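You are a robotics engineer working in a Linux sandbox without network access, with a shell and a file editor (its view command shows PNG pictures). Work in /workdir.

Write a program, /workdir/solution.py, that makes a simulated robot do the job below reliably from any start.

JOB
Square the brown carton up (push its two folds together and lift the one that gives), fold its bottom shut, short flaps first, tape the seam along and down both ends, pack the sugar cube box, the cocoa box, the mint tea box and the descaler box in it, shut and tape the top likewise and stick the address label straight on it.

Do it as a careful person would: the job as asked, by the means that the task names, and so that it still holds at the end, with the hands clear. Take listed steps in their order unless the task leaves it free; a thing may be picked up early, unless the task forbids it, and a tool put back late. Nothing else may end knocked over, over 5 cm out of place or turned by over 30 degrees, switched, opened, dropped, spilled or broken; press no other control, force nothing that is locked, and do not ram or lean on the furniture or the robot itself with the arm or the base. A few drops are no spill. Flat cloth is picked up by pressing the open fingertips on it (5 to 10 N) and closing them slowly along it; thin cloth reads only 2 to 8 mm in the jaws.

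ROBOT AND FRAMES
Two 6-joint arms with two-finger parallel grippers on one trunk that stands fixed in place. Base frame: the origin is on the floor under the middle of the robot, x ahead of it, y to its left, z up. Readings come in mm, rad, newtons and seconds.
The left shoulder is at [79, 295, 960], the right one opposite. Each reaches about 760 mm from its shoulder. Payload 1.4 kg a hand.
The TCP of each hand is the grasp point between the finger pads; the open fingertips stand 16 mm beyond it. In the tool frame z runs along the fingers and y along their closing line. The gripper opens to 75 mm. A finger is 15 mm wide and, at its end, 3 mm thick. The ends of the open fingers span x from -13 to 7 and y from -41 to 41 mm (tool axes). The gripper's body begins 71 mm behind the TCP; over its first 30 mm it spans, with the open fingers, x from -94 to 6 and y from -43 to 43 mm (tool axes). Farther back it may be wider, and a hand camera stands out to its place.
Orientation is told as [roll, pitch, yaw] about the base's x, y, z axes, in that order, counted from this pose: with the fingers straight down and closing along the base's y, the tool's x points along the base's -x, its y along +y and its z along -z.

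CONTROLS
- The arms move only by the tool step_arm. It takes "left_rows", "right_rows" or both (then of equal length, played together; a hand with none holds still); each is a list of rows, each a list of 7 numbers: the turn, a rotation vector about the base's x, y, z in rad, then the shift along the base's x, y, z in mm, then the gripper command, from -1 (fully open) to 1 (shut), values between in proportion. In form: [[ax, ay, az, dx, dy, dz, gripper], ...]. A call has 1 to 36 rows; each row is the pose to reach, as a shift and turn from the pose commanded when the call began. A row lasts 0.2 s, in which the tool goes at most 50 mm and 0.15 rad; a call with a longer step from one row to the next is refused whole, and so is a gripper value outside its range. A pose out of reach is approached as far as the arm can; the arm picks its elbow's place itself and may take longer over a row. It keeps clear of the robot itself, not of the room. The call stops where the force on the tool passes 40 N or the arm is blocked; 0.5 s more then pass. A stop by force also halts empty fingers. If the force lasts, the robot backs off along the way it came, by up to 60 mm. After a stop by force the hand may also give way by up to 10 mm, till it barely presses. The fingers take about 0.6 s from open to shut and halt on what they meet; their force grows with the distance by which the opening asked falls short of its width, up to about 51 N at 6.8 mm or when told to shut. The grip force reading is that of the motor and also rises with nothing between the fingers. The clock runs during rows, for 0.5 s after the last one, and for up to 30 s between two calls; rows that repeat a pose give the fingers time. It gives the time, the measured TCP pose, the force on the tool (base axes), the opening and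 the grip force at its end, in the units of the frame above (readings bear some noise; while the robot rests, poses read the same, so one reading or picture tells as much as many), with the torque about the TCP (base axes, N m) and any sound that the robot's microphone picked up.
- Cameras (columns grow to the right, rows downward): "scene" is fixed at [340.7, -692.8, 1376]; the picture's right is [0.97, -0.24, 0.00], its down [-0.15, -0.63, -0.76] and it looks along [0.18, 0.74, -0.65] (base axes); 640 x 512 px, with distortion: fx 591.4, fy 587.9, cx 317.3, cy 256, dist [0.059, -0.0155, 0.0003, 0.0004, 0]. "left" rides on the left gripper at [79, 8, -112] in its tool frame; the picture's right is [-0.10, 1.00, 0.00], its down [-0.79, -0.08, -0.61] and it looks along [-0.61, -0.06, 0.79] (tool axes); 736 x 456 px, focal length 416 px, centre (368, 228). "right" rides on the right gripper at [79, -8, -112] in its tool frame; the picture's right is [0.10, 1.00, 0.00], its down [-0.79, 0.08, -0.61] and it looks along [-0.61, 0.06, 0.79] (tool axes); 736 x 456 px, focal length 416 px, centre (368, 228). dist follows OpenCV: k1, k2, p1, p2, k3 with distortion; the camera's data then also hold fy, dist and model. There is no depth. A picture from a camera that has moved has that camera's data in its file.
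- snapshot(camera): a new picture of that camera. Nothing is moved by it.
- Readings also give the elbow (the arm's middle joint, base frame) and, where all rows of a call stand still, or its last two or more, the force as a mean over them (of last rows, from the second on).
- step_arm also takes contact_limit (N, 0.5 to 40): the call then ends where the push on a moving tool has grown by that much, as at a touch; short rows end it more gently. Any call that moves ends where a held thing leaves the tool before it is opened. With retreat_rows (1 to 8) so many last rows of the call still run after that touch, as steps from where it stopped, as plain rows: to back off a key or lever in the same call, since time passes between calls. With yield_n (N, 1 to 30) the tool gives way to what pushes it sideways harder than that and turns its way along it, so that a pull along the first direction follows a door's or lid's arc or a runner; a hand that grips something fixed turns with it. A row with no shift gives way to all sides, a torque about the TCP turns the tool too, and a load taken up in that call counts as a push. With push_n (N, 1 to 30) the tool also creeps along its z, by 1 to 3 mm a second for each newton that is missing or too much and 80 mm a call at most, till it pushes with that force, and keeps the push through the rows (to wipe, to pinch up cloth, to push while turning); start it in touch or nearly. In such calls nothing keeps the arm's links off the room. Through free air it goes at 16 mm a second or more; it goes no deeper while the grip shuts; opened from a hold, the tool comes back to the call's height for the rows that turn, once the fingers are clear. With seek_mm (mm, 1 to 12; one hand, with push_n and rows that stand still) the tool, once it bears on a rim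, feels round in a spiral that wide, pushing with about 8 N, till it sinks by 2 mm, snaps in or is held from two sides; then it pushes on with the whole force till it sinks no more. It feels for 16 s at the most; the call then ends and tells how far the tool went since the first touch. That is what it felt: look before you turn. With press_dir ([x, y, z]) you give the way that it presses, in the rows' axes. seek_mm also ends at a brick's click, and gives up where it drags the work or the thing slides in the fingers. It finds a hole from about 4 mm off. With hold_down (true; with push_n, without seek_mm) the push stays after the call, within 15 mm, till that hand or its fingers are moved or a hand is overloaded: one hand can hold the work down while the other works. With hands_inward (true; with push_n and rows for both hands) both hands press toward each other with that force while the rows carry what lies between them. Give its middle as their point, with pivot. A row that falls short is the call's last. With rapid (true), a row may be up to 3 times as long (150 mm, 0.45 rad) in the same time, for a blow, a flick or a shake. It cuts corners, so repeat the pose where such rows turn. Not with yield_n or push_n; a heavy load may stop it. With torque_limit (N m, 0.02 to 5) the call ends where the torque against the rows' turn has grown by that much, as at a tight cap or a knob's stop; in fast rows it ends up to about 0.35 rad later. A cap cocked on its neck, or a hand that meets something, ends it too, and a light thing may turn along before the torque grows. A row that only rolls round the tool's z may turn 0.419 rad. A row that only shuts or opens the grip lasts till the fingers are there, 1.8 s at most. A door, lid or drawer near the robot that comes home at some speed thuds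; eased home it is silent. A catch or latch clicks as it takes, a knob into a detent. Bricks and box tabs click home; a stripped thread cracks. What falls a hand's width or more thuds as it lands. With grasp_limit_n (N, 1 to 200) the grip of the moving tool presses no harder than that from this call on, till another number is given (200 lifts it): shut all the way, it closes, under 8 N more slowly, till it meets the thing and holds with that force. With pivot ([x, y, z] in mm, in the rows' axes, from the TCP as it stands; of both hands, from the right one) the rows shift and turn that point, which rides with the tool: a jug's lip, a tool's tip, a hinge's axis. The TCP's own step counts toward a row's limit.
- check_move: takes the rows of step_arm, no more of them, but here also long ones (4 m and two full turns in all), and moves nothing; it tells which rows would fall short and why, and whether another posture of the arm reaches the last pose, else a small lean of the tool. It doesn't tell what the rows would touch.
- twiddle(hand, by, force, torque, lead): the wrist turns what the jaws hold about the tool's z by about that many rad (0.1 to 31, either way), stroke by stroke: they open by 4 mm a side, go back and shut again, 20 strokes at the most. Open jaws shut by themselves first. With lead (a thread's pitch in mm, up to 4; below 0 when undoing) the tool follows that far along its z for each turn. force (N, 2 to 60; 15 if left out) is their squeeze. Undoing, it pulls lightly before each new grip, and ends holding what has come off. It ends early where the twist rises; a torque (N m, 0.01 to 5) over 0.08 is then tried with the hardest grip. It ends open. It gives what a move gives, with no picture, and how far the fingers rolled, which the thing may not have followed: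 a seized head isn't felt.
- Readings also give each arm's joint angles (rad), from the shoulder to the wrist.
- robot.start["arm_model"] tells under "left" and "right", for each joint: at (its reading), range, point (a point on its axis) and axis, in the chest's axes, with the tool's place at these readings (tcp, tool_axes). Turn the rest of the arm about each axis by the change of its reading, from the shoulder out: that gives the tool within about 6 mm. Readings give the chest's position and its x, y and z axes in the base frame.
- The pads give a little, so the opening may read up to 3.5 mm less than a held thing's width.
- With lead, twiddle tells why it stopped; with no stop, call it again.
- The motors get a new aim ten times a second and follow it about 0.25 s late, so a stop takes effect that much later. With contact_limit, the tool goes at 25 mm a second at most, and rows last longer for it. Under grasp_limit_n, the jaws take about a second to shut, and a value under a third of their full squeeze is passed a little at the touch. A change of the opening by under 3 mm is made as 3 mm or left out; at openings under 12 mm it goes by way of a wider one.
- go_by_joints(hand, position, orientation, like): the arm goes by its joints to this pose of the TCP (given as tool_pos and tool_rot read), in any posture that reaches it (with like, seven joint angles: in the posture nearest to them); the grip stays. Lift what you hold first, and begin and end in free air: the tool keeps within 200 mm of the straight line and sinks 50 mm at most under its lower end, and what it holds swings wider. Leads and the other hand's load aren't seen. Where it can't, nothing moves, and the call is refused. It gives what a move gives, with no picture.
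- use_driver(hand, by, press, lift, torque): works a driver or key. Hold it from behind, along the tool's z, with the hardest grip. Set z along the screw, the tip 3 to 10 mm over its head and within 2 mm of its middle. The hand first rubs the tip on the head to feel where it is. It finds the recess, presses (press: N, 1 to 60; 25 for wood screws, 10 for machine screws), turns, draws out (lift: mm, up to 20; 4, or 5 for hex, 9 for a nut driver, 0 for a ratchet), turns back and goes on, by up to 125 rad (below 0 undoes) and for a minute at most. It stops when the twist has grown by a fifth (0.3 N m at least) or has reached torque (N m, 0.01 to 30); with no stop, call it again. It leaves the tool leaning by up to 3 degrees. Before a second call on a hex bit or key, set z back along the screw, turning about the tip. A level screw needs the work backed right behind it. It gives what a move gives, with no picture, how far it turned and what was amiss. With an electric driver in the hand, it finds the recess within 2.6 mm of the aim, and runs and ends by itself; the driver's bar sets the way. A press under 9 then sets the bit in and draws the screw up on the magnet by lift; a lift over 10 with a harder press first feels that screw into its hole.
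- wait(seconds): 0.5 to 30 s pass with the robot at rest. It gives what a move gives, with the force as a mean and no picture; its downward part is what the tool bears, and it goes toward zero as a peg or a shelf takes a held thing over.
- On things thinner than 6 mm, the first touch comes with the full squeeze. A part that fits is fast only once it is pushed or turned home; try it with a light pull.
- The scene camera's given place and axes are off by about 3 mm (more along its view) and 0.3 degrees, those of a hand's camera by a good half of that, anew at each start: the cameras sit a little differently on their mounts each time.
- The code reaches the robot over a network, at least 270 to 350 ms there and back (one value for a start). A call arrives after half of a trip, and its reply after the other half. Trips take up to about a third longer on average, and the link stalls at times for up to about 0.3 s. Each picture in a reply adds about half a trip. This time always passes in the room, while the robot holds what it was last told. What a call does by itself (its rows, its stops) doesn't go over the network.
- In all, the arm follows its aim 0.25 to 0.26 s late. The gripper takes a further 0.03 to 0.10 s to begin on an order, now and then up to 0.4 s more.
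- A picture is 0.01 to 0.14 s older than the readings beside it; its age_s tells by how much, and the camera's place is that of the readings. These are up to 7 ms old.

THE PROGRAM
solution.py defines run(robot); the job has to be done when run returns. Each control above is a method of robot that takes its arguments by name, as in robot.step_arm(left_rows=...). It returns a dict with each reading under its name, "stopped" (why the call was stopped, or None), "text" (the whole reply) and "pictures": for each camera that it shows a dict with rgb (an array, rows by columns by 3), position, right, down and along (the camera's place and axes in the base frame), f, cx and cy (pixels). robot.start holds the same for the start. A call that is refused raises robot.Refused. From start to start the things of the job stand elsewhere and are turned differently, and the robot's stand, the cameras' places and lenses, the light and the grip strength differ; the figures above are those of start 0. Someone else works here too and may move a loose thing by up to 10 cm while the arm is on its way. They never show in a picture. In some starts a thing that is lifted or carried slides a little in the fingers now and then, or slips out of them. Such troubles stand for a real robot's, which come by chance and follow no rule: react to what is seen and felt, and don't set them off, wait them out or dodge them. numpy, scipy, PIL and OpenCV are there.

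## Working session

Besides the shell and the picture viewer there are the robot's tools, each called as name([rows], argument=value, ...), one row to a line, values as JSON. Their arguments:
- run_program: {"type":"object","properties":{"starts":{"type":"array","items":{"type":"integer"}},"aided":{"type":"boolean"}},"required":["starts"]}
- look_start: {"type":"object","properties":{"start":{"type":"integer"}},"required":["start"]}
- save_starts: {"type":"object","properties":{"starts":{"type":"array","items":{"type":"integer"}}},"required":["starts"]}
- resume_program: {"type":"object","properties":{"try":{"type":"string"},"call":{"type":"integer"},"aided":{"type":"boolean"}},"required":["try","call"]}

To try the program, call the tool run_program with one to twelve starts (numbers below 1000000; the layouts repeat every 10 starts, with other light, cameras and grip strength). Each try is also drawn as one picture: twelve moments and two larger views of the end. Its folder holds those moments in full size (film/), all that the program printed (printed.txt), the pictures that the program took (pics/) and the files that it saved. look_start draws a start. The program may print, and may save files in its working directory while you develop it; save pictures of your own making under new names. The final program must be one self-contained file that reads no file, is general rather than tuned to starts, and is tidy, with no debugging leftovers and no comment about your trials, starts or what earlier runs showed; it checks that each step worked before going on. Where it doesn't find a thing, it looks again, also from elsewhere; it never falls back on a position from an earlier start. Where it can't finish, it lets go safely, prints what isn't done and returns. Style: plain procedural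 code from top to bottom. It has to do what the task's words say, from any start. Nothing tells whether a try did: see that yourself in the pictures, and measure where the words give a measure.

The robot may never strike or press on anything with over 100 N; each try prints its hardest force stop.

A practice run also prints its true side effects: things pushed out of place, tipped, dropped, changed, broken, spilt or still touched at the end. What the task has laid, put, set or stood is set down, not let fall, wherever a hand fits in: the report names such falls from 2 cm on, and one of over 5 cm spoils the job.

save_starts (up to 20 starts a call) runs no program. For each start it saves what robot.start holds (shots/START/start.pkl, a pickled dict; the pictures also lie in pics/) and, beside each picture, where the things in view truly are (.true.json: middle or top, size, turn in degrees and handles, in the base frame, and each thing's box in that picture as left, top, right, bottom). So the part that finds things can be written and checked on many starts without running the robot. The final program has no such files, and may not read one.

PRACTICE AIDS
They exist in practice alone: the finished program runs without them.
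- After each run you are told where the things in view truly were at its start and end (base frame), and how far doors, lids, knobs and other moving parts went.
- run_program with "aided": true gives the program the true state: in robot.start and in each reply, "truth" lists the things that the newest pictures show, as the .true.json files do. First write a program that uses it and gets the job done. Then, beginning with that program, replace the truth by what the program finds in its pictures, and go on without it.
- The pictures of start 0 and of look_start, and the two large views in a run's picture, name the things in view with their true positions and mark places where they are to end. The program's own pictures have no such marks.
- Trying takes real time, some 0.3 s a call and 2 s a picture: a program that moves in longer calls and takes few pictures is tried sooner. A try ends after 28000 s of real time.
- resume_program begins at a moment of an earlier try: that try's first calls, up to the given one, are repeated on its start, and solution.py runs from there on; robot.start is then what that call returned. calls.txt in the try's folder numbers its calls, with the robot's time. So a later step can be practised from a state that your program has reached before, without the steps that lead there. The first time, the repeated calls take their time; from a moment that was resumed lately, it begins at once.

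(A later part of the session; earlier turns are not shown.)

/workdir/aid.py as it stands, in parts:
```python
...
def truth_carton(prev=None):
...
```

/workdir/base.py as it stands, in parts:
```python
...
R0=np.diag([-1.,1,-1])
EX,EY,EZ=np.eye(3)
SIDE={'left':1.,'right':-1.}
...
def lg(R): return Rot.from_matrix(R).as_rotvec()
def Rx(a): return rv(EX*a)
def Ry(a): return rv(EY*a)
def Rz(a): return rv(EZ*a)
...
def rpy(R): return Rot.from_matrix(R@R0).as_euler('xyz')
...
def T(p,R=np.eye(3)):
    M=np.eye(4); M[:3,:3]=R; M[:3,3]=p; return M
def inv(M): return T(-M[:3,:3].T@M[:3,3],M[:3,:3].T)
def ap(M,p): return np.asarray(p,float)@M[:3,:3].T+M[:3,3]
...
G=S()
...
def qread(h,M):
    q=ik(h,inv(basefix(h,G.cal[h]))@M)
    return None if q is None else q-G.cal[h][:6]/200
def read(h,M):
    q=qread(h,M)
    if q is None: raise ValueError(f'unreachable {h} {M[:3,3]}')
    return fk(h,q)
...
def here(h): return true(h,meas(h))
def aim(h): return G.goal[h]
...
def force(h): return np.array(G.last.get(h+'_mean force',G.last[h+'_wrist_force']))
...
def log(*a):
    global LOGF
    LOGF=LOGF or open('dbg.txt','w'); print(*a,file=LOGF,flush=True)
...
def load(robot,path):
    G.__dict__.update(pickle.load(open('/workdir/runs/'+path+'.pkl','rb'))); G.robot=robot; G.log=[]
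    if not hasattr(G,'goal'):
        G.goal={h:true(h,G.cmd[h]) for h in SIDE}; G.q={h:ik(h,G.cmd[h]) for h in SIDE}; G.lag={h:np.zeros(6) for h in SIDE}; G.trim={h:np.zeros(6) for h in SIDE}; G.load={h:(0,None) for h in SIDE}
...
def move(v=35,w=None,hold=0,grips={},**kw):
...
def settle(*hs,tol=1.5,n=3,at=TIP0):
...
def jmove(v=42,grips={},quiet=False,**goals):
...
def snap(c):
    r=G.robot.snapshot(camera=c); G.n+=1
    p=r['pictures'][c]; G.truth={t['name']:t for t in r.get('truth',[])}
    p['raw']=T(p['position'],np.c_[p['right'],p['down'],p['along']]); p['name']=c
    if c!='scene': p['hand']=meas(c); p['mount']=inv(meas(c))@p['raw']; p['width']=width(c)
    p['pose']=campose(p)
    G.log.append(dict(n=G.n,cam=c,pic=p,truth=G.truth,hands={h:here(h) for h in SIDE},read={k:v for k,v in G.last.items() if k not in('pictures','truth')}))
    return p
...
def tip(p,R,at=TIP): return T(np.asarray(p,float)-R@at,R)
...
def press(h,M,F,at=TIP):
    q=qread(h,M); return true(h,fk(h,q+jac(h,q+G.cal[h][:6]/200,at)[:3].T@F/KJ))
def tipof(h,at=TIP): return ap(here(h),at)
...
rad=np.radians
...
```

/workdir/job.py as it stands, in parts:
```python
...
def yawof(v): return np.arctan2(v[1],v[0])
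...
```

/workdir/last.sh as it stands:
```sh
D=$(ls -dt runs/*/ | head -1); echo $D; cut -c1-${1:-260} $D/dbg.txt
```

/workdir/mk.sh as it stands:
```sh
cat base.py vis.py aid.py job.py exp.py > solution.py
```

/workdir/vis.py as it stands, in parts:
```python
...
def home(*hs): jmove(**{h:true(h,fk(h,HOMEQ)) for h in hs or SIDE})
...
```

resume_program(try="006_start2", call=48, aided=true)

```text
start 2: the program ran to its end; ended at 537 s after 292 calls; force stops 0; side effects: none; picture: runs/024_start2/film.png
truly, at the start (base frame, mm): brown carton middle [455.0, 44.0, 752.0], turned -90.0 degrees; sugar cube box middle [360.0, 244.0, 768.0], turned 0.0 degrees; brown carton inside top [410.0, 44.0, 828.0], turned -90.0 degrees; cocoa box middle [360.0, 344.0, 770.0], turned 0.0 degrees; mint tea box middle [485.0, 244.0, 770.0], turned 0.0 degrees; descaler box middle [485.0, 344.0, 765.0], turned 0.0 degrees; address label middle [614.0, 269.0, 825.0], turned -90.0 degrees; brown carton front bottom flap middle [366.0, 44.0, 752.0], turned to 0.0 degrees (shut 90.0, open 0.0); brown carton left bottom flap middle [370.0, 74.0, 758.0], turned to 0.0 degrees (shut 90.0, open 0.0); brown carton back bottom flap middle [366.0, -106.0, 761.0], turned to 0.0 degrees (shut 90.0, open 0.0); brown carton right bottom flap middle [370.0, -136.0, 754.0], turned to -0.0 degrees (shut 90.0, open 0.0); brown carton left wall middle [455.0, 74.0, 758.0], turned to 2.0 degrees (shut 90.0, open 0.0); brown carton back wall middle [455.0, -106.0, 761.0], turned to 178.0 degrees (shut 90.0, open 0.0); brown carton right wall middle [455.0, -136.0, 754.0], turned to 2.0 degrees (shut 90.0, open 0.0); brown carton left top flap middle [540.0, 74.0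, 758.0], turned to 0.0 degrees (shut 90.0, open 0.0); brown carton front top flap middle [544.0, 44.0, 752.0], turned to 0.0 degrees (shut 90.0, open 0.0)
truly, at the end (base frame, mm): brown carton middle [440.0, 50.0, 752.0], turned -98.0 degrees; sugar cube box middle [360.0, 244.0, 768.0], turned 0.0 degrees; brown carton inside top [396.0, 56.0, 828.0], turned -98.0 degrees; mint tea box middle [485.0, 244.0, 770.0], turned 0.0 degrees; descaler box middle [485.0, 344.0, 765.0], turned 0.0 degrees; address label middle [614.0, 269.0, 825.0], turned -90.0 degrees; brown carton left wall middle [444.0, 80.0, 758.0], turned to 2.0 degrees (shut 90.0, open 0.0); brown carton right wall middle [416.0, -129.0, 754.0], turned to 2.0 degrees (shut 90.0, open 0.0); brown carton back wall middle [420.0, -99.0, 761.0], turned to 178.0 degrees (shut 90.0, open 0.0); brown carton left bottom flap middle [360.0, 91.0, 758.0], turned to 0.3 degrees (shut 90.0, open 0.0); brown carton right bottom flap middle [332.0, -117.0, 754.0], turned to -0.0 degrees (shut 90.0, open 0.0); brown carton right top flap middle [501.0, -140.0, 754.0], turned to -0.1 degrees (shut 90.0, open 0.0); brown carton left top flap middle [528.0, 69.0, 758.0], turned to 0.3 degrees (shut 90.0, open 0.0); red tape gun middle [479.0, -331.0, 779.0], turned 0.0 degrees; brown carton back bottom flap middle [332.0, -87.0, 761.0], turned to 0.4 degrees (shut 90.0, open 0.0); brown carton back top flap middle [508.0, -110.0, 761.0], turned to 0.5 degrees (shut 90.0, open 0.0)
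truly, parts that move: brown carton front bottom flap turns from 90 (shut) to 0 (open) degrees: 0 at the start, 0 to 0.1 on the way, 0.1 at the end; brown carton left bottom flap turns from 90 (shut) to 0 (open) degrees: 0 at the start, 0 to 0.3 on the way, 0.3 at the end; brown carton back bottom flap turns from 90 (shut) to 0 (open) degrees: 0 at the start, 0 to 0.5 on the way, 0.4 at the end; brown carton right bottom flap turns from 90 (shut) to 0 (open) degrees: -0 at the start, -0.1 to 0.1 on the way, -0 at the end; brown carton left wall turns from 90 (shut) to 0 (open) degrees: 2 at the start, 2 to 2 on the way, 2 at the end; brown carton back wall turns from 90 (shut) to 0 (open) degrees: 178 at the start, 178 to 178 on the way, 178 at the end; brown carton right wall turns from 90 (shut) to 0 (open) degrees: 2 at the start, 2 to 2 on the way, 2 at the end; brown carton left top flap turns from 90 (shut) to 0 (open) degrees: 0 at the start, 0 to 0.3 on the way, 0.3 at the end
```

```bash
cd /workdir && sh last.sh | grep -v "settled\|room"
```

```text
runs/024_start2/
#49 t=91.6 L [ 383.1  202.6 1000.4] e=[ 0.  -1.1  0. ] r=[-0.4 -0.3 -0. ] F=[-1.7  1.2 -2.2] w=75.0/0.1; R [ 376.9 -190.9  999.1] e=[-3.2  2.5 -2. ] r=[0.5 0.4 0.8] F=[-0.3 -1.2  0.7] w=75.0/0.1; 
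TRY ('y', 0.15) ('y', -0.15) 7 [-118.7   -2.1] [267.2  -4.2] | [-104.    -1.3] [257.8  -4.2] | [-104.3   -1.6] [258.1  -3.7] | [-104.3   -1.6] [255.9  28.2] skew 2.0
TRY ('y', 0.15) ('y', -0.15) 11 [-116.5   -1.1] [263.8  -2.3] | [-106.9    1.3] [254.5  -3.9] | [-105.5    2.8] [253.2  -3.2] | [-105.8    2.7] [250.4  32.4] skew 2.0
TRY ('y', 0.15) ('y', -0.15) 18 [-118.5   -2.3] [263.9  -2.6] | [-105.2   -0.9] [256.3  -3.8] | [-101.4    1. ] [252.4  -1.7] | [-101.8    0.7] [249.6  33.7] skew 2.0
TRY ('y', 0.3) ('y', -0.15) 7 [-119.6   -2.1] [265.9  -4.1] | [-104.6   -1.1] [257.1  -3.8] | [-104.6   -1.1] [257.3  -3.3] | [-105.    -1.2] [254.9  27.3] skew 2.0
TRY ('y', 0.3) ('y', -0.15) 11 [-118.7   -1.9] [263.6  -3. ] | [-107.8   -0.4] [253.4  -3.9] | [-106.6    0.2] [252.3  -2.4] | [-106.7    0.1] [249.4  31.5] skew 2.0
TRY ('y', 0.3) ('y', -0.15) 18 [-118.    -1.6] [263.8  -2.4] | [-108.8    0.2] [252.   -2.8] | [-105.2    1. ] [248.3  -0.9] | [-105.2    1.1] [245.5  34.7] skew 2.0
TRY ('y', 0.45) ('y', -0.15) 7 [-119.4   -1.7] [265.3  -4.1] | [-106.2   -0.5] [255.6  -4.1] | [-106.4   -0.6] [255.8  -3.6] | [-106.4   -0.6] [253.7  26.1] skew 2.0
TRY ('y', 0.45) ('y', -0.15) 11 [-119.    -1.2] [264.2  -3.9] | [-107.2    1.8] [254.   -4.2] | [-106.     2.2] [252.8  -3.6] | [-106.2    2. ] [250.3  29.9] skew 2.0
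TRY ('y', 0.45) ('y', -0.15) 18 [-118.9   -1.3] [264.2  -4. ] | [-107.5    1.5] [253.8  -4. ] | [-103.8    3.1] [249.8  -3.4] | [-104.7    3.1] [246.6  31.5] skew 2.0
TRY ('y', 0.6) ('y', -0.15) 7 [-119.1   -1.3] [265.9  -4.2] | [-107.2   -0.1] [254.5  -4. ] | [-107.3   -0.2] [254.6  -2.4] | [-107.3   -0.2] [252.5  26.6] skew 2.0
TRY ('y', 0.6) ('y', -0.15) 11 [-120.    -1.1] [265.4  -3.3] | [-108.3    1.8] [252.9  -4.2] | [-107.     2.3] [251.6  -3.2] | [-107.1    2.2] [249.2  30.4] skew 2.0
TRY ('y', 0.6) ('y', -0.15) 18 [-119.8   -1.3] [266.4  -4.1] | [-107.2    0.1] [254.5  -3.8] | [-103.8    1.2] [250.6  -2.4] | [-104.     1.2] [247.8  31.9] skew 2.0
TRY ('y', 0.15) ('y', -0.3) 7 [-117.9   -2.4] [264.5  -3.7] | [-105.7   -1.1] [258.  -4.] | [-105.7   -1.3] [258.3  -2.7] | [-105.7   -1.3] [256.6  27.1] skew 2.0
TRY ('y', 0.15) ('y', -0.3) 11 [-119.2   -2.2] [263.8  -1. ] | [-109.1   -1.2] [253.4  -2.2] | [-107.9   -1.1] [252.5  -0.7] | [-107.8   -1. ] [249.9  36. ] skew 2.0
TRY ('y', 0.15) ('y', -0.3) 18 [-117.6   -2.3] [263.7  -3.7] | [-105.6   -0.8] [258.3  -4. ] | [-102.1    0.5] [253.7  -3. ] | [-103.3    0.4] [250.4  30.4] skew 2.0
TRY ('y', 0.3) ('y', -0.3) 7 [-119.6   -2.2] [265.4  -3.9] | [-105.5   -1.1] [258.3  -4.2] | [-105.5   -1.2] [258.7  -2.8] | [-105.5   -1.2] [256.5  26.9] skew 2.0
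TRY ('y', 0.3) ('y', -0.3) 11 [-119.5   -1.6] [261.8  -2.7] | [-109.2   -0.2] [253.8  -3.8] | [-108.1    1. ] [252.3  -3.2] | [-108.8    0.8] [248.8  35.2] skew 2.0
TRY ('y', 0.3) ('y', -0.3) 18 [-118.2   -2.1] [262.8  -3.8] | [-106.3   -1.2] [256.6  -4.4] | [-102.8   -0.1] [253.1  -2.7] | [-102.8    0. ] [250.2  32.1] skew 2.0
TRY ('y', 0.45) ('y', -0.3) 7 [-118.9   -1.5] [264.1  -4.2] | [-106.1   -0.7] [257.2  -4.4] | [-106.2   -0.7] [257.4  -2.5] | [-106.2   -0.7] [255.1  28.1] skew 2.0
TRY ('y', 0.45) ('y', -0.3) 11 [-120.1   -1.4] [263.9  -3.6] | [-107.2   -0.1] [255.9  -4.3] | [-106.6    0.3] [254.2  -1.7] | [-106.7    0.3] [251.5  32.6] skew 2.0
TRY ('y', 0.45) ('y', -0.3) 18 [-119.7   -1.3] [262.7  -3.9] | [-109.5   -0.1] [253.5  -4. ] | [-106.7    1.3] [248.8  -2.2] | [-107.6    0.9] [245.5  31.4] skew 2.0
TRY ('y', 0.6) ('y', -0.3) 7 [-120.4   -1.4] [264.   -4.3] | [-106.2   -0.1] [257.3  -4.2] | [-106.3   -0.1] [257.7  -3.1] | [-106.3   -0.1] [255.5  27.2] skew 2.0
TRY ('y', 0.6) ('y', -0.3) 11 [-118.9   -1.1] [263.1  -3.2] | [-108.8    1.8] [253.3  -3.9] | [-108.    2.] [252.2  -2.4] | [-108.1    2. ] [249.9  31.1] skew 2.0
TRY ('y', 0.6) ('y', -0.3) 18 [-119.2   -1.2] [263.1  -4.1] | [-111.   -0.] [251.9  -4.5] | [-107.5    0.9] [247.9  -2.4] | [-107.6    0.9] [245.4  33.4] skew 2.0
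```

```bash
cd /workdir && cat > exp.py <<'E'
def run(robot):
    load(robot,'006_start2/st_cal'); G.carton=(G.TC,rad(2.2),np.zeros(8)); C=G.TC; C0=C
    home(); rng=np.random.default_rng(1)
    def at(h,u,z,v,F=0,down=0,C_=None):
        s=SIDE[h]; t,lean=v; D=C if C_ is None else C_
        R=Rx(-s*t)@Ry(-lean)@R0; lead=np.array([-3,-3.3*s,16.]); zz=6.5*np.sin(max(t,0))+10*abs(lean)
        return press(h,tip(ap(D,[u,0,z+zz]),D[:3,:3]@Rz(np.pi/2)@R,lead),D[:3,0]*F*s-EZ*down,lead)
    def pos(): return ap(inv(C),tipof('left'))[::2],ap(inv(C),tipof('right'))[::2]
    jmove(left=at('left',-115,90,(.3,0)),right=at('right',265,90,(0,0)),grips={'left':1,'right':1},quiet=True)
    for k in range(40):
        vl=(float(rng.choice([.15,.3,.45,.6])),float(rng.choice([0,.15]))); vr=(float(rng.choice([.08,0,-.1,-.2])),float(rng.choice([0,.15]))); F=25; zr=int(rng.choice([0,3])); dr=3 if zr==0 else 0
        move(left=at('left',-115,10,vl),right=at('right',265,10,vr),v=15,quiet=True)
        move(left=at('left',-112,0,vl,0,3),right=at('right',262,zr,vr,0,dr),v=4,quiet=True)
        move(left=at('left',-105,0,vl,7,3),right=at('right',255,zr,vr,7,dr),v=6,quiet=True); a=pos()
        if a[1][0]-a[0][0]<345: log('SLIP',vl,vr,zr,*a)
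        else:
            move(left=at('left',-105,0,vl,F,3),right=at('right',255,zr,vr,F,1),v=12,hold=1,quiet=True); b=pos()
            move(left=at('left',-105,0,vl,F,3),right=at('right',251,30,vr,F),v=6,hold=1,quiet=True); c=pos()
            snap('scene'); sk=np.degrees(truth_carton()[0][1]).round(1); log('TRY',vl,vr,zr,np.array([a[0][1],a[1][1],b[0][1],b[1][1],a[1][0]-a[0][0],b[1][0]-b[0][0],c[1][0]-c[0][0],c[1][1]]),'OPEN' if sk>8 else sk)
            move(left=at('left',-105,0,vl,6),right=at('right',255,20,vr,6),v=12,quiet=True)
            move(left=at('left',-105,0,vl,6,C_=C0),right=at('right',255,3,vr,6,C_=C0),v=8,quiet=True); C=C0
        move(left=[at('left',-105,2,vl),at('left',-117,8,vl)],right=[at('right',255,3,vr),at('right',267,8,vr)],v=10,quiet=True)
        snap('scene'); (D,s,f),n,e=truth_carton()
        C=T([D[0,3],D[1,3],750],Rz(yawof(D[:3,0])))
E
sh mk.sh
```

```text
(no output)
```

resume_program(try="006_start2", call=48, aided=true)

```text
start 2: the program crashed; ended at 312 s after 122 calls; force stops 0; side effects: parcel gun was pushed out of place; parcel gun is still touched; picture: runs/025_start2/film.png
truly, at the start (base frame, mm): brown carton middle [455.0, 44.0, 752.0], turned -90.0 degrees; sugar cube box middle [360.0, 244.0, 768.0], turned 0.0 degrees; brown carton inside top [410.0, 44.0, 828.0], turned -90.0 degrees; cocoa box middle [360.0, 344.0, 770.0], turned 0.0 degrees; mint tea box middle [485.0, 244.0, 770.0], turned 0.0 degrees; descaler box middle [485.0, 344.0, 765.0], turned 0.0 degrees; address label middle [614.0, 269.0, 825.0], turned -90.0 degrees; brown carton front bottom flap middle [366.0, 44.0, 752.0], turned to 0.0 degrees (shut 90.0, open 0.0); brown carton left bottom flap middle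 [370.0, 74.0, 758.0], turned to 0.0 degrees (shut 90.0, open 0.0); brown carton back bottom flap middle [366.0, -106.0, 761.0], turned to 0.0 degrees (shut 90.0, open 0.0); brown carton right bottom flap middle [370.0, -136.0, 754.0], turned to -0.0 degrees (shut 90.0, open 0.0); brown carton left wall middle [455.0, 74.0, 758.0], turned to 2.0 degrees (shut 90.0, open 0.0); brown carton back wall middle [455.0, -106.0, 761.0], turned to 178.0 degrees (shut 90.0, open 0.0); brown carton right wall middle [455.0, -136.0, 754.0], turned to 2.0 degrees (shut 90.0, open 0.0); brown carton left top flap middle [540.0, 74.0, 758.0], turned to 0.0 degrees (shut 90.0, open 0.0); brown carton front top flap middle [544.0, 44.0, 752.0], turned to 0.0 degrees (shut 90.0, open 0.0)
truly, at the end (base frame, mm): brown carton middle [485.0, -128.0, 752.0], turned -76.0 degrees; sugar cube box middle [360.0, 244.0, 768.0], turned 0.0 degrees; brown carton inside top [442.0, -139.0, 828.0], turned -76.0 degrees; cocoa box middle [360.0, 344.0, 770.0], turned 0.0 degrees; mint tea box middle [485.0, 244.0, 770.0], turned 0.0 degrees; descaler box middle [485.0, 344.0, 765.0], turned 0.0 degrees; address label middle [614.0, 269.0, 825.0], turned -90.0 degrees; red tape gun middle [503.0, -423.0, 779.0], turned -34.0 degrees; brown carton left wall middle [469.0, -63.0, 818.0], turned to 57.9 degrees (shut 90.0, open 0.0); brown carton right wall middle [520.0, -270.0, 816.0], turned to 57.9 degrees (shut 90.0, open 0.0); brown carton left bottom flap middle [387.0, -83.0, 818.0], turned to 0.0 degrees (shut 90.0, open 0.0); brown carton right bottom flap middle [438.0, -290.0, 816.0], turned to -0.1 degrees (shut 90.0, open 0.0); brown carton left top flap middle [552.0, -44.0, 818.0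], turned to 1.4 degrees (shut 90.0, open 0.0); brown carton right top flap middle [603.0, -249.0, 817.0], turned to 1.3 degrees (shut 90.0, open 0.0); brown carton front bottom flap middle [399.0, -149.0, 753.0], turned to 1.2 degrees (shut 90.0, open 0.0); brown carton front top flap middle [572.0, -107.0, 752.0], turned to 0.3 degrees (shut 90.0, open 0.0)
truly, parts that move: brown carton front bottom flap turns from 90 (shut) to 0 (open) degrees: 0 at the start, 0 to 1.2 on the way, 1.2 at the end; brown carton left bottom flap turns from 90 (shut) to 0 (open) degrees: 0 at the start, 0 to 0 on the way, 0 at the end; brown carton back bottom flap turns from 90 (shut) to 0 (open) degrees: 0 at the start, 0 to 0 on the way, 0 at the end; brown carton right bottom flap turns from 90 (shut) to 0 (open) degrees: -0 at the start, -0.1 to -0 on the way, -0.1 at the end; brown carton left wall turns from 90 (shut) to 0 (open) degrees: 2 at the start, 2 to 111.6 on the way, 57.9 at the end; brown carton back wall turns from 90 (shut) to 0 (open) degrees: 178 at the start, 68.5 to 178 on the way, 122.1 at the end; brown carton right wall turns from 90 (shut) to 0 (open) degrees: 2 at the start, 2 to 111.6 on the way, 57.9 at the end; brown carton left top flap turns from 90 (shut) to 0 (open) degrees: 0 at the start, 0 to 5.5 on the way, 1.4 at the end
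Traceback (most recent call last):
  File "solution.py", line 494, in run
    move(left=at('left',-115,10,vl),right=at('right',265,10,vr),v=15,quiet=True)
                                          ~~^^^^^^^^^^^^^^^^^^^
  File "solution.py", line 489, in at
    return press(h,tip(ap(D,[u,0,z+zz]),D[:3,:3]@Rz(np.pi/2)@R,lead),D[:3,0]*F*s-EZ*down,lead)
  File "solution.py", line 206, in press
    q=qread(h,M); return true(h,fk(h,q+jac(h,q+G.cal[h][:6]/200,at)[:3].T@F/KJ))
                                             ~^~~~~~~~~~~~~~~~~
TypeError: unsupported operand type(s) for +: 'NoneType' and 'float'
```

```bash
cd /workdir && sh last.sh 150 | grep -v "settled\|room" | sort | head -60
```

```text
#49 t=91.6 L [ 384.7  203.  1000.7] e=[ 1.6 -0.6  0.3] r=[-0.5 -0.2  0.2] F=[-5.9  1.8 -4.4] w=75.0/0.1; R [ 377.6 -191.   998.7] e=[-2.5  2.4 -2.4] r
MARGIN right -0.03369060271034924 [-0.1  1.4  0.4  1.4  1.6 -0.4]
MARGIN right -0.04572735520584026 [-0.1  1.4  0.4  1.4  1.6 -0.4]
MARGIN right -0.0673097755175146 [-0.1  1.4  0.4  1.4  1.6 -0.4]
SLIP (0.15, 0.15) (0.0, 0.15) 3 [-77.2   7.4] [218.9   3.7]
SLIP (0.15, 0.15) (0.08, 0.0) 0 [-78.3   3.1] [223.2  -3.2]
SLIP (0.3, 0.15) (0.0, 0.0) 0 [-77.5  12.2] [219.   -2.5]
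SLIP (0.3, 0.15) (0.08, 0.0) 3 [-78.9  11.4] [217.8   6.1]
SLIP (0.45, 0.0) (-0.2, 0.0) 3 [-85.5   5.1] [217.9   0.1]
SLIP (0.6, 0.15) (0.0, 0.0) 3 [-86.1  13.2] [214.8   5.6]
TRY (0.15, 0.0) (-0.2, 0.0) 0 [ -1.2  -4.    0.2   8.2 370.5 354.6 319.1  68.3] OPEN
TRY (0.15, 0.15) (-0.2, 0.0) 0 [  0.5  -3.8   2.4  -1.7 364.6 352.3 340.   45.6] OPEN
TRY (0.3, 0.0) (-0.2, 0.0) 0 [ -1.   -4.2   0.5   9.6 368.8 353.3 326.1  62.5] OPEN
TRY (0.3, 0.0) (-0.2, 0.15) 3 [ -1.2  11.1  32.1   5.1 350.9 219.3 218.5  21.3] OPEN
TRY (0.3, 0.15) (-0.1, 0.0) 0 [  0.3  -3.9   2.3   7.9 365.  350.1 327.6  57.6] OPEN
TRY (0.3, 0.15) (-0.2, 0.15) 0 [  0.4  -2.8   2.3  -2.4 362.4 349.9 342.4  40.6] OPEN
TRY (0.3, 0.15) (0.08, 0.15) 0 [  0.6  -2.5   2.2  16.2 360.4 341.7 200.1  75. ] OPEN
TRY (0.6, 0.0) (0.0, 0.15) 0 [ -0.1  -2.7   2.    2.2 360.8 348.2 334.2  47.8] OPEN
TRY (0.6, 0.15) (-0.2, 0.15) 3 [  0.9   7.3   3.   12.8 365.6 352.5 330.2  59.8] OPEN
runs/025_start2/
```

```bash
cd /workdir && sh last.sh 150 | grep "TRY\|SLIP" | head -12
```

```text
TRY (0.3, 0.15) (-0.2, 0.15) 0 [  0.4  -2.8   2.3  -2.4 362.4 349.9 342.4  40.6] OPEN
TRY (0.15, 0.15) (-0.2, 0.0) 0 [  0.5  -3.8   2.4  -1.7 364.6 352.3 340.   45.6] OPEN
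TRY (0.6, 0.0) (0.0, 0.15) 0 [ -0.1  -2.7   2.    2.2 360.8 348.2 334.2  47.8] OPEN
TRY (0.3, 0.15) (-0.1, 0.0) 0 [  0.3  -3.9   2.3   7.9 365.  350.1 327.6  57.6] OPEN
TRY (0.6, 0.15) (-0.2, 0.15) 3 [  0.9   7.3   3.   12.8 365.6 352.5 330.2  59.8] OPEN
TRY (0.3, 0.0) (-0.2, 0.0) 0 [ -1.   -4.2   0.5   9.6 368.8 353.3 326.1  62.5] OPEN
TRY (0.15, 0.0) (-0.2, 0.0) 0 [ -1.2  -4.    0.2   8.2 370.5 354.6 319.1  68.3] OPEN
TRY (0.3, 0.15) (0.08, 0.15) 0 [  0.6  -2.5   2.2  16.2 360.4 341.7 200.1  75. ] OPEN
SLIP (0.15, 0.15) (0.08, 0.0) 0 [-78.3   3.1] [223.2  -3.2]
TRY (0.3, 0.0) (-0.2, 0.15) 3 [ -1.2  11.1  32.1   5.1 350.9 219.3 218.5  21.3] OPEN
SLIP (0.15, 0.15) (0.0, 0.15) 3 [-77.2   7.4] [218.9   3.7]
SLIP (0.3, 0.15) (0.08, 0.0) 3 [-78.9  11.4] [217.8   6.1]
```

```bash
cd /workdir && cat > exp.py <<'E'
def run(robot):
    load(robot,'006_start2/st_cal'); G.carton=(G.TC,rad(2.2),np.zeros(8)); C=G.TC; C0=C
    home()
    def at(h,u,z,v,F=0,down=0,C_=None):
        s=SIDE[h]; t,lean=v; D=C if C_ is None else C_
        R=Rx(-s*t)@Ry(-lean)@R0; lead=np.array([-3,-3.3*s,16.]); zz=6.5*np.sin(max(t,0))+10*abs(lean)
        return press(h,tip(ap(D,[u,0,z+zz]),D[:3,:3]@Rz(np.pi/2)@R,lead),D[:3,0]*F*s-EZ*down,lead)
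    def pos(): return ap(inv(C),tipof('left'))[::2],ap(inv(C),tipof('right'))[::2]
    jmove(left=at('left',-115,90,(.3,0)),right=at('right',265,90,(0,0)),grips={'left':1,'right':1},quiet=True)
    for tl,tr,zr,lean in [(.3,-.2,0,.15),(.3,-.2,0,0),(.45,-.2,0,0),(.15,-.2,0,0),(0,-.2,0,0),(.3,-.05,0,0),(.3,.1,0,0),(.3,.2,5,0),(.3,-.2,0,.35),(.3,-.2,0,.15)]:
        vl=(tl,lean); vr=(tr,lean); dr=3 if zr==0 else 0
        move(left=at('left',-115,10,vl),right=at('right',265,10,vr),v=15,quiet=True)
        move(left=at('left',-112,0,vl,0,3),right=at('right',262,zr,vr,0,dr),v=4,quiet=True)
        move(left=at('left',-105,0,vl,7,3),right=at('right',255,zr,vr,7,dr),v=6,quiet=True); a=pos(); res=[]
        if a[1][0]-a[0][0]<345: log('SLIP',vl,vr,zr,*a)
        else:
            for F in (16,20,23,26,29,32):
                r=move(left=at('left',-105,0,vl,F,3),right=at('right',255,zr,vr,F,1),v=12,hold=1,quiet=True); b=pos()
                if r['stopped']: break
                move(left=at('left',-105,0,vl,F,3),right=at('right',255,zr+9,vr,F),v=4,hold=1,quiet=True); c=pos()
                snap('scene'); sk=float(np.degrees(truth_carton()[0][1]).round(1)); res.append((F,sk,int(c[1][1]-b[1][1])))
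                if sk>3: break
            log('TRY',vl,vr,zr,np.array([a[0][1],a[1][1],b[0][1],b[1][1],a[1][0]-a[0][0],b[1][0]-b[0][0]]),res[-3:],force('left'),force('right'))
            move(left=at('left',-105,0,vl,6),right=at('right',255,8,vr,6),v=12,quiet=True)
            move(left=at('left',-105,0,vl,6,C_=C0),right=at('right',255,3,vr,6,C_=C0),v=8,quiet=True); C=C0
        move(left=[at('left',-105,2,vl),at('left',-117,8,vl)],right=[at('right',255,3,vr),at('right',267,8,vr)],v=10,quiet=True)
        snap('scene'); (D,s,f),n,e=truth_carton()
        C=T([D[0,3],D[1,3],750],Rz(yawof(D[:3,0])))
        if s>rad(2.5): log('SET'); break
E
sh mk.sh
```

```text
(no output)
```

resume_program(try="006_start2", call=48, aided=true)

```text
start 2: the program ran to its end; ended at 259 s after 111 calls; force stops 0; side effects: parcel back is still touched; parcel left is still touched; refill mint is still touched; picture: runs/026_start2/film.png
truly, at the start (base frame, mm): brown carton middle [455.0, 44.0, 752.0], turned -90.0 degrees; sugar cube box middle [360.0, 244.0, 768.0], turned 0.0 degrees; brown carton inside top [410.0, 44.0, 828.0], turned -90.0 degrees; cocoa box middle [360.0, 344.0, 770.0], turned 0.0 degrees; mint tea box middle [485.0, 244.0, 770.0], turned 0.0 degrees; descaler box middle [485.0, 344.0, 765.0], turned 0.0 degrees; address label middle [614.0, 269.0, 825.0], turned -90.0 degrees; brown carton front bottom flap middle [366.0, 44.0, 752.0], turned to 0.0 degrees (shut 90.0, open 0.0); brown carton left bottom flap middle [370.0, 74.0, 758.0], turned to 0.0 degrees (shut 90.0, open 0.0); brown carton back bottom flap middle [366.0, -106.0, 761.0], turned to 0.0 degrees (shut 90.0, open 0.0); brown carton right bottom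 flap middle [370.0, -136.0, 754.0], turned to -0.0 degrees (shut 90.0, open 0.0); brown carton left wall middle [455.0, 74.0, 758.0], turned to 2.0 degrees (shut 90.0, open 0.0); brown carton back wall middle [455.0, -106.0, 761.0], turned to 178.0 degrees (shut 90.0, open 0.0); brown carton right wall middle [455.0, -136.0, 754.0], turned to 2.0 degrees (shut 90.0, open 0.0); brown carton left top flap middle [540.0, 74.0, 758.0], turned to 0.0 degrees (shut 90.0, open 0.0); brown carton front top flap middle [544.0, 44.0, 752.0], turned to 0.0 degrees (shut 90.0, open 0.0)
truly, at the end (base frame, mm): brown carton middle [452.0, 202.0, 754.0], turned -84.0 degrees; sugar cube box middle [347.0, 322.0, 768.0], turned 9.0 degrees; brown carton inside top [408.0, 195.0, 831.0], turned -84.0 degrees; cocoa box middle [353.0, 375.0, 770.0], turned 9.0 degrees; mint tea box middle [475.0, 343.0, 770.0], turned 1.0 degrees; descaler box middle [481.0, 393.0, 765.0], turned 1.0 degrees; address label middle [614.0, 269.0, 825.0], turned -90.0 degrees; brown carton right wall middle [472.0, 22.0, 753.0], turned to 2.0 degrees (shut 90.0, open 0.0); brown carton left wall middle [449.0, 231.0, 761.0], turned to 2.0 degrees (shut 90.0, open 0.0); brown carton back wall middle [469.0, 52.0, 760.0], turned to 178.0 degrees (shut 90.0, open 0.0); brown carton right top flap middle [557.0, 32.0, 753.0], turned to 0.1 degrees (shut 90.0, open 0.0); brown carton left top flap middle [533.0, 241.0, 761.0], turned to 0.0 degrees (shut 90.0, open 0.0); brown carton right bottom flap middle [388.0, 13.0, 753.0], turned to 0.1 degrees (shut 90.0, open 0.0); brown carton left bottom flap middle [365.0, 222.0, 761.0], turned to -0.0 degrees (shut 90.0, open 0.0); brown carton back top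 flap middle [557.0, 62.0, 760.0], turned to 0.1 degrees (shut 90.0, open 0.0); brown carton back bottom flap middle [381.0, 43.0, 760.0], turned to 0.1 degrees (shut 90.0, open 0.0)
truly, parts that move: brown carton front bottom flap turns from 90 (shut) to 0 (open) degrees: 0 at the start, 0 to 0.2 on the way, 0.2 at the end; brown carton left bottom flap turns from 90 (shut) to 0 (open) degrees: 0 at the start, 0 to 0 on the way, -0 at the end; brown carton back bottom flap turns from 90 (shut) to 0 (open) degrees: 0 at the start, 0 to 0.1 on the way, 0.1 at the end; brown carton right bottom flap turns from 90 (shut) to 0 (open) degrees: -0 at the start, -0 to 0.2 on the way, 0.1 at the end; brown carton left wall turns from 90 (shut) to 0 (open) degrees: 2 at the start, 2 to 6.6 on the way, 2 at the end; brown carton back wall turns from 90 (shut) to 0 (open) degrees: 178 at the start, 173.4 to 178 on the way, 178 at the end; brown carton right wall turns from 90 (shut) to 0 (open) degrees: 2 at the start, 2 to 6.6 on the way, 2 at the end; brown carton left top flap turns from 90 (shut) to 0 (open) degrees: 0 at the start, 0 to 0 on the way, 0 at the end
```

```bash
cd /workdir && sh last.sh 250 | grep -v "settled\|room" | head -30
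```

```text
runs/026_start2/
#49 t=91.6 L [ 384.7  203.  1000.7] e=[ 1.6 -0.6  0.3] r=[-0.5 -0.2  0.2] F=[-5.9  1.8 -4.4] w=75.0/0.1; R [ 377.6 -191.   998.7] e=[-2.5  2.4 -2.4] r=[0.1 0.4 0.6] F=[-0.4 -1.7 -0.2] w=75.0/0.1; 
TRY (0.3, 0.15) (-0.2, 0.15) 0 [  0.7  -2.8   2.4   3.4 362.  351.1] [(16, 2.0, 7), (20, 2.0, 4), (23, 5.8, 4)] [-2.8 22.8  0.2] [ -0.3 -22.6  -1.5]
TRY (0.3, 0) (-0.2, 0) 0 [ -1.1  -4.    0.8   0.  362.2 353.2] [(16, 2.0, 9), (20, 5.0, 6)] [-3.2 19.8 -0.2] [  1.4 -19.6  -0.7]
TRY (0.45, 0) (-0.2, 0) 0 [ -0.6  -4.    1.6   3.2 362.7 349.3] [(20, 2.0, 6), (23, 2.0, 3), (26, 5.9, 3)] [-2.5 24.4  0.1] [ -0.6 -25.7  -0.9]
TRY (0.15, 0) (-0.2, 0) 0 [ -1.7  -3.6   0.4   3.1 362.5 349. ] [(20, 2.0, 4), (23, 2.0, 4), (26, 5.6, 3)] [-0.1 23.5 -1. ] [  0.7 -25.8  -0.5]
#130 t=209.2 L [449.7 159.1 764.5] e=[ -6.3 145.3 -31.8] r=[31.1  2.5  2.7] F=[-0.2 -0.5 -0.1] w=0.0/41.8; R [ 447.6 -215.   772. ] e=[ -10.9 -154.    -9.2] r=[-31.6   3.8  -0.9] F=[-0.4 -1.   1.1] w=0.0/38.5; ['stops so far: 1', 'stopped in row 3 (l
TRY (0, 0) (-0.2, 0) 0 [ -2.3  -3.8  -1.5   6.4 362.9 378.4] [(16, 2.0, 5), (20, 2.0, 4), (23, 2.0, 5)] [-0.2 -0.5 -0.1] [-0.4 -1.   1.1]
#131 t=210.8 L [453.6 152.9 765.3] e=[-4.8 31.5 -5.1] r=[5.5 1.8 1.4] F=[ 1.6  7.  -0.7] w=0.0/41.3; R [ 452.8 -204.   770.4] e=[ -5.1 -29.7  -3.4] r=[-5.6  1.4 -0.7] F=[ 8.5 -5.5 -0.8] w=0.0/38.8; ['stops so far: 1']
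#132 t=211.9 L [453.3 152.9 768.8] e=[-4.2 31.5 -1.5] r=[5.1 1.3 1.5] F=[-2.5  8.5  3.8] w=0.0/41.2; R [ 452.6 -204.6  767. ] e=[ -4.2 -30.2  -1.9] r=[-5.4  1.2 -0.8] F=[ 8.  -6.1  4. ] w=0.0/38.5; ['stops so far: 1']
#133 t=213.9 L [453.4 161.2 771.1] e=[ 0.3 -6.1 -2.9] r=[-2.1  0.5  1.7] F=[ 5.8 -2.1 -1.6] w=0.0/41.5; R [ 454.3 -211.1  766.4] e=[ 1.8  9.  -7.9] r=[ 2.6 -0.5 -1.3] F=[ 5.3  1.2 -0.8] w=0.0/38.5; ['stops so far: 1']
#135 t=216.2 L [461.1 156.7 774.6] e=[  3.  -11.1  -1.6] r=[-3.9  0.1  2. ] F=[ 5.1 -1.4 -1.6] w=0.0/41.6; R [ 459.6 -208.6  768.7] e=[ 2.7 14.  -7.4] r=[ 4.3 -0.7 -2.1] F=[ 5.   1.3 -0.8] w=0.0/38.2; ['stops so far: 1']
#136 t=218.0 L [461.7 155.7 770.3] e=[  6.4 -13.1  12.6] r=[-4.6 -0.8  2. ] F=[0.2 1.8 6.1] w=0.0/41.3; R [ 461.6 -206.3  761.5] e=[ 6.7 13.9  3.1] r=[ 4.4 -1.6 -1.7] F=[ 1.3 -1.9  6.9] w=0.0/38.5; ['stops so far: 1']
#137 t=220.4 L [464.4 114.8 773.2] e=[  8.1 -12.7   6.2] r=[-4.  -0.9  1.7] F=[-5.   1.8  2.5] w=0.0/41.5; R [ 464.  -169.6  762. ] e=[5.7 4.9 1.1] r=[ 2.7 -0.7 -1.7] F=[-3.2 -2.5  2.7] w=0.0/39.1; ['stops so far: 1']
SLIP (0.3, 0) (-0.05, 0) 0 [-62.7   9. ] [212.5  -3.8]
#138 t=222.5 L [461.6 156.4 773.5] e=[  3.4 -13.5  -0.7] r=[-4.9  0.4  1.7] F=[ 3.4 -0.4 -1.4] w=0.0/41.6; R [ 459.3 -209.6  767.6] e=[ 2.4 15.  -6.6] r=[ 4.5 -0.8 -1.9] F=[ 2.9  1.3 -0.3] w=0.0/38.3; ['stops so far: 1']
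#140 t=224.6 L [453.  203.6 774.2] e=[  2.  -12.7  -2. ] r=[-4.3  0.2  2. ] F=[ 4.3 -1.4 -1. ] w=0.0/41.3; R [ 474.1 -161.3  773.9] e=[ 6.5 14.8 -2.4] r=[ 4.7 -0.9 -2. ] F=[ 2.5  0.7 -0.8] w=0.0/38.6; ['stops so far: 1']
#141 t=226.4 L [454.8 201.8 770.4] e=[  6.2 -15.   12. ] r=[-4.8 -0.9  1.9] F=[-0.2  0.6  6.1] w=0.0/42.3; R [ 472.4 -160.4  761.8] e=[ 7.4 15.   4.2] r=[ 4.9 -1.3 -1.8] F=[ 3.  -0.6  6. ] w=0.0/38.0; ['stops so far: 1']
#142 t=228.8 L [461.3 164.4 774.2] e=[ 10.7 -12.4   7.3] r=[-3.9 -1.6  2. ] F=[-1.   0.6  1.6] w=0.0/41.8; R [ 472.8 -122.4  761.9] e=[ 8.   7.  -1.4] r=[ 3.5 -0.7 -2.3] F=[-5.  -2.3  1.8] w=0.0/39.2; ['stops so far: 1']
SLIP (0.3, 0) (0.1, 0) 0 [-63.5  10. ] [212.2  -3.4]
#143 t=230.8 L [457.6 204.7 774.4] e=[  6.7 -13.6   0.1] r=[-4.8 -0.5  1.9] F=[ 5.9  0.2 -2.7] w=0.0/41.4; R [ 471.  -163.4  767.2] e=[ 3.4 14.7 -7. ] r=[ 4.3 -0.1 -2. ] F=[ 6.6  2.1 -2.4] w=0.0/38.4; ['stops so far: 1']
#145 t=233.0 L [448.1 247.4 774.2] e=[  0.7 -12.8  -2. ] r=[-4.2  0.3  1.6] F=[ 0.6 -0.3  0. ] w=0.0/41.1; R [ 474.  -119.6  773.1] e=[ 2.5 13.7 -3.2] r=[ 4.5 -0.  -2. ] F=[-8.6 -2.5  0. ] w=0.0/39.0; ['stops so far: 1']
#146 t=234.8 L [451.3 245.6 770.7] e=[  5.9 -14.7  11.9] r=[-4.9 -0.9  1.9] F=[-3.   0.   5.3] w=0.0/41.5; R [ 476.5 -117.9  770.8] e=[ 5.2 12.5 -0.6] r=[ 4.6 -0.3 -2. ] F=[-4.6 -3.   2. ] w=0.0/39.1; ['stops so far: 1']
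#147 t=237.2 L [455.1 211.8 774.2] e=[ 8.5 -9.2  7.8] r=[-3.4 -1.4  2. ] F=[1.3 2.9 2.7] w=0.0/41.7; R [476.5 -83.4 772.8] e=[ 7.4  1.  -7.2] r=[ 2.  -0.3 -2.6] F=[-6.6 -5.8 -0.3] w=0.0/38.5; ['stops so far: 1']
SLIP (0.3, 0) (0.2, 0) 5 [-67.    9.9] [216.4   7.9]
#148 t=239.4 L [451.7 248.2 774.2] e=[  4.4 -14.   -0. ] r=[-4.5 -0.1  1.8] F=[ 0.6 -1.3 -3. ] w=0.0/42.1; R [ 471.6 -121.7  764.9] e=[ 0.  13.6 -9.4] r=[ 4.2  1.  -2. ] F=[ 5.6  1.8 -1.4] w=0.0/38.5; ['stops so far: 1']
#150 t=242.4 L [440.8 282.2 778.1] e=[  3.7 -13.    0.3] r=[-4.4 -0.5  0.6] F=[ 6.  -0.5 -0.6] w=0.0/41.2; R [469.6 -78.  771. ] e=[ 3.6 13.4 -6.9] r=[ 4.6 -0.5  0.2] F=[ 3.9  2.1 -1.1] w=0.0/38.8; ['stops so far: 1']
#151 t=244.4 L [440.6 279.3 774.3] e=[ 12.3 -14.9  14. ] r=[-5.4 -2.9  0.5] F=[-1.3 -0.2  7.9] w=0.0/41.4; R [467.2 -78.5 763.6] e=[ 9.1 12.5  5.9] r=[ 4.8 -1.9 -0.1] F=[ 1.3 -0.9  3.7] w=0.0/38.4; ['stops so far: 1']
#152 t=247.2 L [439.4 251.6 774.9] e=[13.6 -3.7  8.1] r=[-2.9 -2.9  1.6] F=[-1.5  4.   4.2] w=0.0/41.7; R [473.5 -55.3 764.9] e=[ 12.3 -19.1   1.2] r=[-0.7 -1.  -2.1] F=[-2.4 -9.4  2.4] w=0.0/38.4; ['stops so far: 1']
SLIP (0.3, 0.35) (-0.2, 0.35) 0 [-72.2  12.3] [230.8   1.1]
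```

```bash
cd /workdir && cat >> base.py <<'E'
def anchor(h):
    M=read(h,aim(h)); G.last=G.robot.go_by_joints(hand=h,position=[float(x) for x in M[:3,3]],orientation=[float(x) for x in rpy(M[:3,:3])]); G.n+=1
    G.cmd[h]=M; G.q[h]=qread(h,aim(h)); G.lag[h]=np.zeros(6); G.trim[h]=np.zeros(6)
    log('anchor',h,here(h)[:3,3]-aim(h)[:3,3],np.degrees(lg(here(h)[:3,:3]@aim(h)[:3,:3].T)))
E
cat > exp.py <<'E'
def run(robot):
    load(robot,'006_start2/st_cal'); G.carton=(G.TC,rad(2.2),np.zeros(8)); C=G.TC; C0=C
    home(); anchor('left'); anchor('right')
    def at(h,u,z,v,F=0,down=0,C_=None):
        s=SIDE[h]; t,lean=v; D=C if C_ is None else C_
        R=Rx(-s*t)@Ry(-lean)@R0; lead=np.array([-3,-3.3*s,16.]); zz=6.5*np.sin(max(t,0))+10*abs(lean)
        return press(h,tip(ap(D,[u,0,z+zz]),D[:3,:3]@Rz(np.pi/2)@R,lead),D[:3,0]*F*s-EZ*down,lead)
    def pos(): return ap(inv(C),tipof('left'))[::2],ap(inv(C),tipof('right'))[::2]
    jmove(left=at('left',-115,90,(.3,0)),right=at('right',265,90,(0,0)),grips={'left':1,'right':1},quiet=True)
    for tl,tr,zr,lean in [(.3,.25,0,0),(.3,.25,1.5,0),(.3,.25,3,0),(.3,.25,4.5,0),(.3,.25,6,0),(.3,.1,0,0),(.3,0,0,0),(.3,-.4,0,0),(.3,-.2,0,0),(.22,-.2,0,0),(.38,-.2,0,0)]:
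        vl=(tl,lean); vr=(tr,lean); dr=3 if zr==0 else 0
        move(left=at('left',-115,10,vl),right=at('right',265,14,vr),v=15,quiet=True)
        move(left=at('left',-112,0,vl,0,3),right=at('right',262,zr,vr,0,dr),v=4,quiet=True)
        if zr: settle('right',tol=0.8)
        move(left=at('left',-105,0,vl,5,3),right=at('right',255,zr,vr,5,dr),v=6,quiet=True); a=pos(); res=[]
        if a[1][0]-a[0][0]<352: log('SLIP',vl,vr,zr,*a)
        else:
            for F in (9,12,15,18,21,24):
                r=move(left=at('left',-105,0,vl,F,3),right=at('right',255,zr,vr,F,1 if zr==0 else 0),v=12,hold=1,quiet=True); b=pos()
                if r['stopped'] or b[1][0]-b[0][0]<335: break
                move(left=at('left',-105,0,vl,F,3),right=at('right',255,zr+11,vr,F),v=4,hold=1,quiet=True); c=pos()
                snap('scene'); sk=float(np.degrees(truth_carton()[0][1]).round(1)); res.append((F,sk,int(c[1][1]-b[1][1])))
                if sk>3: break
            log('TRY',vl,vr,zr,np.array([a[0][1],a[1][1],b[0][1],b[1][1],a[1][0]-a[0][0],b[1][0]-b[0][0]]),res[-2:])
            move(left=at('left',-105,0,vl,6),right=at('right',255,8,vr,6),v=12,quiet=True)
            move(left=at('left',-105,0,vl,6,C_=C0),right=at('right',255,3,vr,6,C_=C0),v=8,quiet=True); C=C0
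        move(left=[at('left',-105,2,vl),at('left',-117,8,vl)],right=[at('right',255,3,vr),at('right',267,8,vr)],v=10,quiet=True)
        snap('scene'); (D,s,f),n,e=truth_carton()
        C=T([D[0,3],D[1,3],750],Rz(yawof(D[:3,0])))
        if s>rad(2.5) or G.last['text'].count('stops so far'): log('SET'); break
E
sh mk.sh
```

```text
(no output)
```

resume_program(try="006_start2", call=48, aided=true)

```text
start 2: the program ran to its end; ended at 408 s after 235 calls; force stops 0; side effects: none; picture: runs/027_start2/film.png
truly, at the start (base frame, mm): brown carton middle [455.0, 44.0, 752.0], turned -90.0 degrees; sugar cube box middle [360.0, 244.0, 768.0], turned 0.0 degrees; brown carton inside top [410.0, 44.0, 828.0], turned -90.0 degrees; cocoa box middle [360.0, 344.0, 770.0], turned 0.0 degrees; mint tea box middle [485.0, 244.0, 770.0], turned 0.0 degrees; descaler box middle [485.0, 344.0, 765.0], turned 0.0 degrees; address label middle [614.0, 269.0, 825.0], turned -90.0 degrees; brown carton front bottom flap middle [366.0, 44.0, 752.0], turned to 0.0 degrees (shut 90.0, open 0.0); brown carton left bottom flap middle [370.0, 74.0, 758.0], turned to 0.0 degrees (shut 90.0, open 0.0); brown carton back bottom flap middle [366.0, -106.0, 761.0], turned to 0.0 degrees (shut 90.0, open 0.0); brown carton right bottom flap middle [370.0, -136.0, 754.0], turned to -0.0 degrees (shut 90.0, open 0.0); brown carton left wall middle [455.0, 74.0, 758.0], turned to 2.0 degrees (shut 90.0, open 0.0); brown carton back wall middle [455.0, -106.0, 761.0], turned to 178.0 degrees (shut 90.0, open 0.0); brown carton right wall middle [455.0, -136.0, 754.0], turned to 2.0 degrees (shut 90.0, open 0.0); brown carton left top flap middle [540.0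, 74.0, 758.0], turned to 0.0 degrees (shut 90.0, open 0.0); brown carton front top flap middle [544.0, 44.0, 752.0], turned to 0.0 degrees (shut 90.0, open 0.0)
truly, at the end (base frame, mm): brown carton middle [454.0, 47.0, 752.0], turned -90.0 degrees; sugar cube box middle [360.0, 244.0, 768.0], turned 0.0 degrees; brown carton inside top [409.0, 47.0, 828.0], turned -90.0 degrees; cocoa box middle [360.0, 344.0, 770.0], turned 0.0 degrees; mint tea box middle [485.0, 244.0, 770.0], turned 0.0 degrees; descaler box middle [485.0, 344.0, 765.0], turned 0.0 degrees; address label middle [614.0, 269.0, 825.0], turned -90.0 degrees; brown carton right wall middle [455.0, -133.0, 754.0], turned to 2.0 degrees (shut 90.0, open 0.0); brown carton left wall middle [454.0, 77.0, 758.0], turned to 2.0 degrees (shut 90.0, open 0.0); brown carton back wall middle [455.0, -103.0, 761.0], turned to 178.0 degrees (shut 90.0, open 0.0); brown carton right bottom flap middle [370.0, -134.0, 754.0], turned to -0.0 degrees (shut 90.0, open 0.0); red tape gun middle [479.0, -331.0, 779.0], turned 0.0 degrees; brown carton left bottom flap middle [369.0, 76.0, 758.0], turned to 0.0 degrees (shut 90.0, open 0.0); brown carton right top flap middle [540.0, -133.0, 754.0], turned to 0.0 degrees (shut 90.0, open 0.0); brown carton left top flap middle [539.0, 77.0, 758.0], turned to 0.0 degrees (shut 90.0, open 0.0); brown carton back bottom flap middle [366.0, -104.0, 761.0], turned to 0.0 degrees (shut 90.0, open 0.0)
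truly, parts that move: brown carton front bottom flap turns from 90 (shut) to 0 (open) degrees: 0 at the start, 0 to 0.2 on the way, 0.2 at the end; brown carton left bottom flap turns from 90 (shut) to 0 (open) degrees: 0 at the start, 0 to 0 on the way, 0 at the end; brown carton back bottom flap turns from 90 (shut) to 0 (open) degrees: 0 at the start, 0 to 0 on the way, 0 at the end; brown carton right bottom flap turns from 90 (shut) to 0 (open) degrees: -0 at the start, -0 to -0 on the way, -0 at the end; brown carton left wall turns from 90 (shut) to 0 (open) degrees: 2 at the start, 2 to 7.2 on the way, 2 at the end; brown carton back wall turns from 90 (shut) to 0 (open) degrees: 178 at the start, 172.8 to 178 on the way, 178 at the end; brown carton right wall turns from 90 (shut) to 0 (open) degrees: 2 at the start, 2 to 7.2 on the way, 2 at the end; brown carton left top flap turns from 90 (shut) to 0 (open) degrees: 0 at the start, 0 to 0 on the way, 0 at the end
```

```bash
cd /workdir && sh last.sh 200 | grep -v "settled\|room" | head -20
```

```text
runs/027_start2/
#49 t=91.6 L [ 383.8  202.3 1001.1] e=[ 0.7 -1.3  0.7] r=[-0.6 -0.4  0.2] F=[-0.1  0.8 -0.7] w=75.0/0.1; R [ 377.  -190.8  998.5] e=[-3.   2.5 -2.5] r=[0.1 0.4 0.8] F=[-2.7 -2.2 -1.1] w=75.0/0.1; 
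anchor left [ 0.6 -1.3  0.8] [-0.6 -0.4  0.2]
anchor right [-2.   2.  -1.1] [0.2 0.2 0.6]
TRY (0.3, 0) (0.25, 0) 0 [ -1.2  -3.2   0.8   1.2 360.  346.9] [(21, 2.0, 9), (24, 2.0, 10)]
TRY (0.3, 0) (0.25, 0) 1.5 [ -1.2   4.8  -0.2   5.5 359.5 355. ] [(9, 2.0, 4), (12, 3.3, 4)]
TRY (0.3, 0) (0.25, 0) 3 [ -1.2   6.6   0.4   8.6 359.3 352.8] [(12, 2.0, 5), (15, 4.5, 4)]
TRY (0.3, 0) (0.25, 0) 4.5 [ -1.4   6.4   0.5   9.7 359.7 350.7] [(15, 2.0, 5), (18, 5.2, 5)]
SLIP (0.3, 0) (0.25, 0) 6 [-86.    0.7] [231.5  11.3]
TRY (0.3, 0) (0.1, 0) 0 [ -1.1  -3.5   0.7   1.1 360.3 347.4] [(21, 2.0, 9), (24, 6.8, 9)]
TRY (0.3, 0) (0, 0) 0 [ -1.2  -3.9   0.9   4.8 361.5 347.8] [(21, 2.0, 9), (24, 7.2, 5)]
TRY (0.3, 0) (-0.4, 0) 0 [ -1.2  -3.7   0.8   4.  366.  352.8] [(21, 2.0, 6), (24, 6.9, 5)]
TRY (0.3, 0) (-0.2, 0) 0 [ -1.1  -3.9   0.5  -1.1 363.7 352.9] [(18, 2.0, 6), (21, 6.1, 8)]
TRY (0.22, 0) (-0.2, 0) 0 [ -1.7  -4.    0.5   2.4 363.6 350.4] [(21, 2.0, 6), (24, 6.9, 7)]
TRY (0.38, 0) (-0.2, 0) 0 [ -1.1  -3.9   1.2   4.8 363.9 350.1] [(21, 2.0, 6), (24, 6.8, 4)]
```

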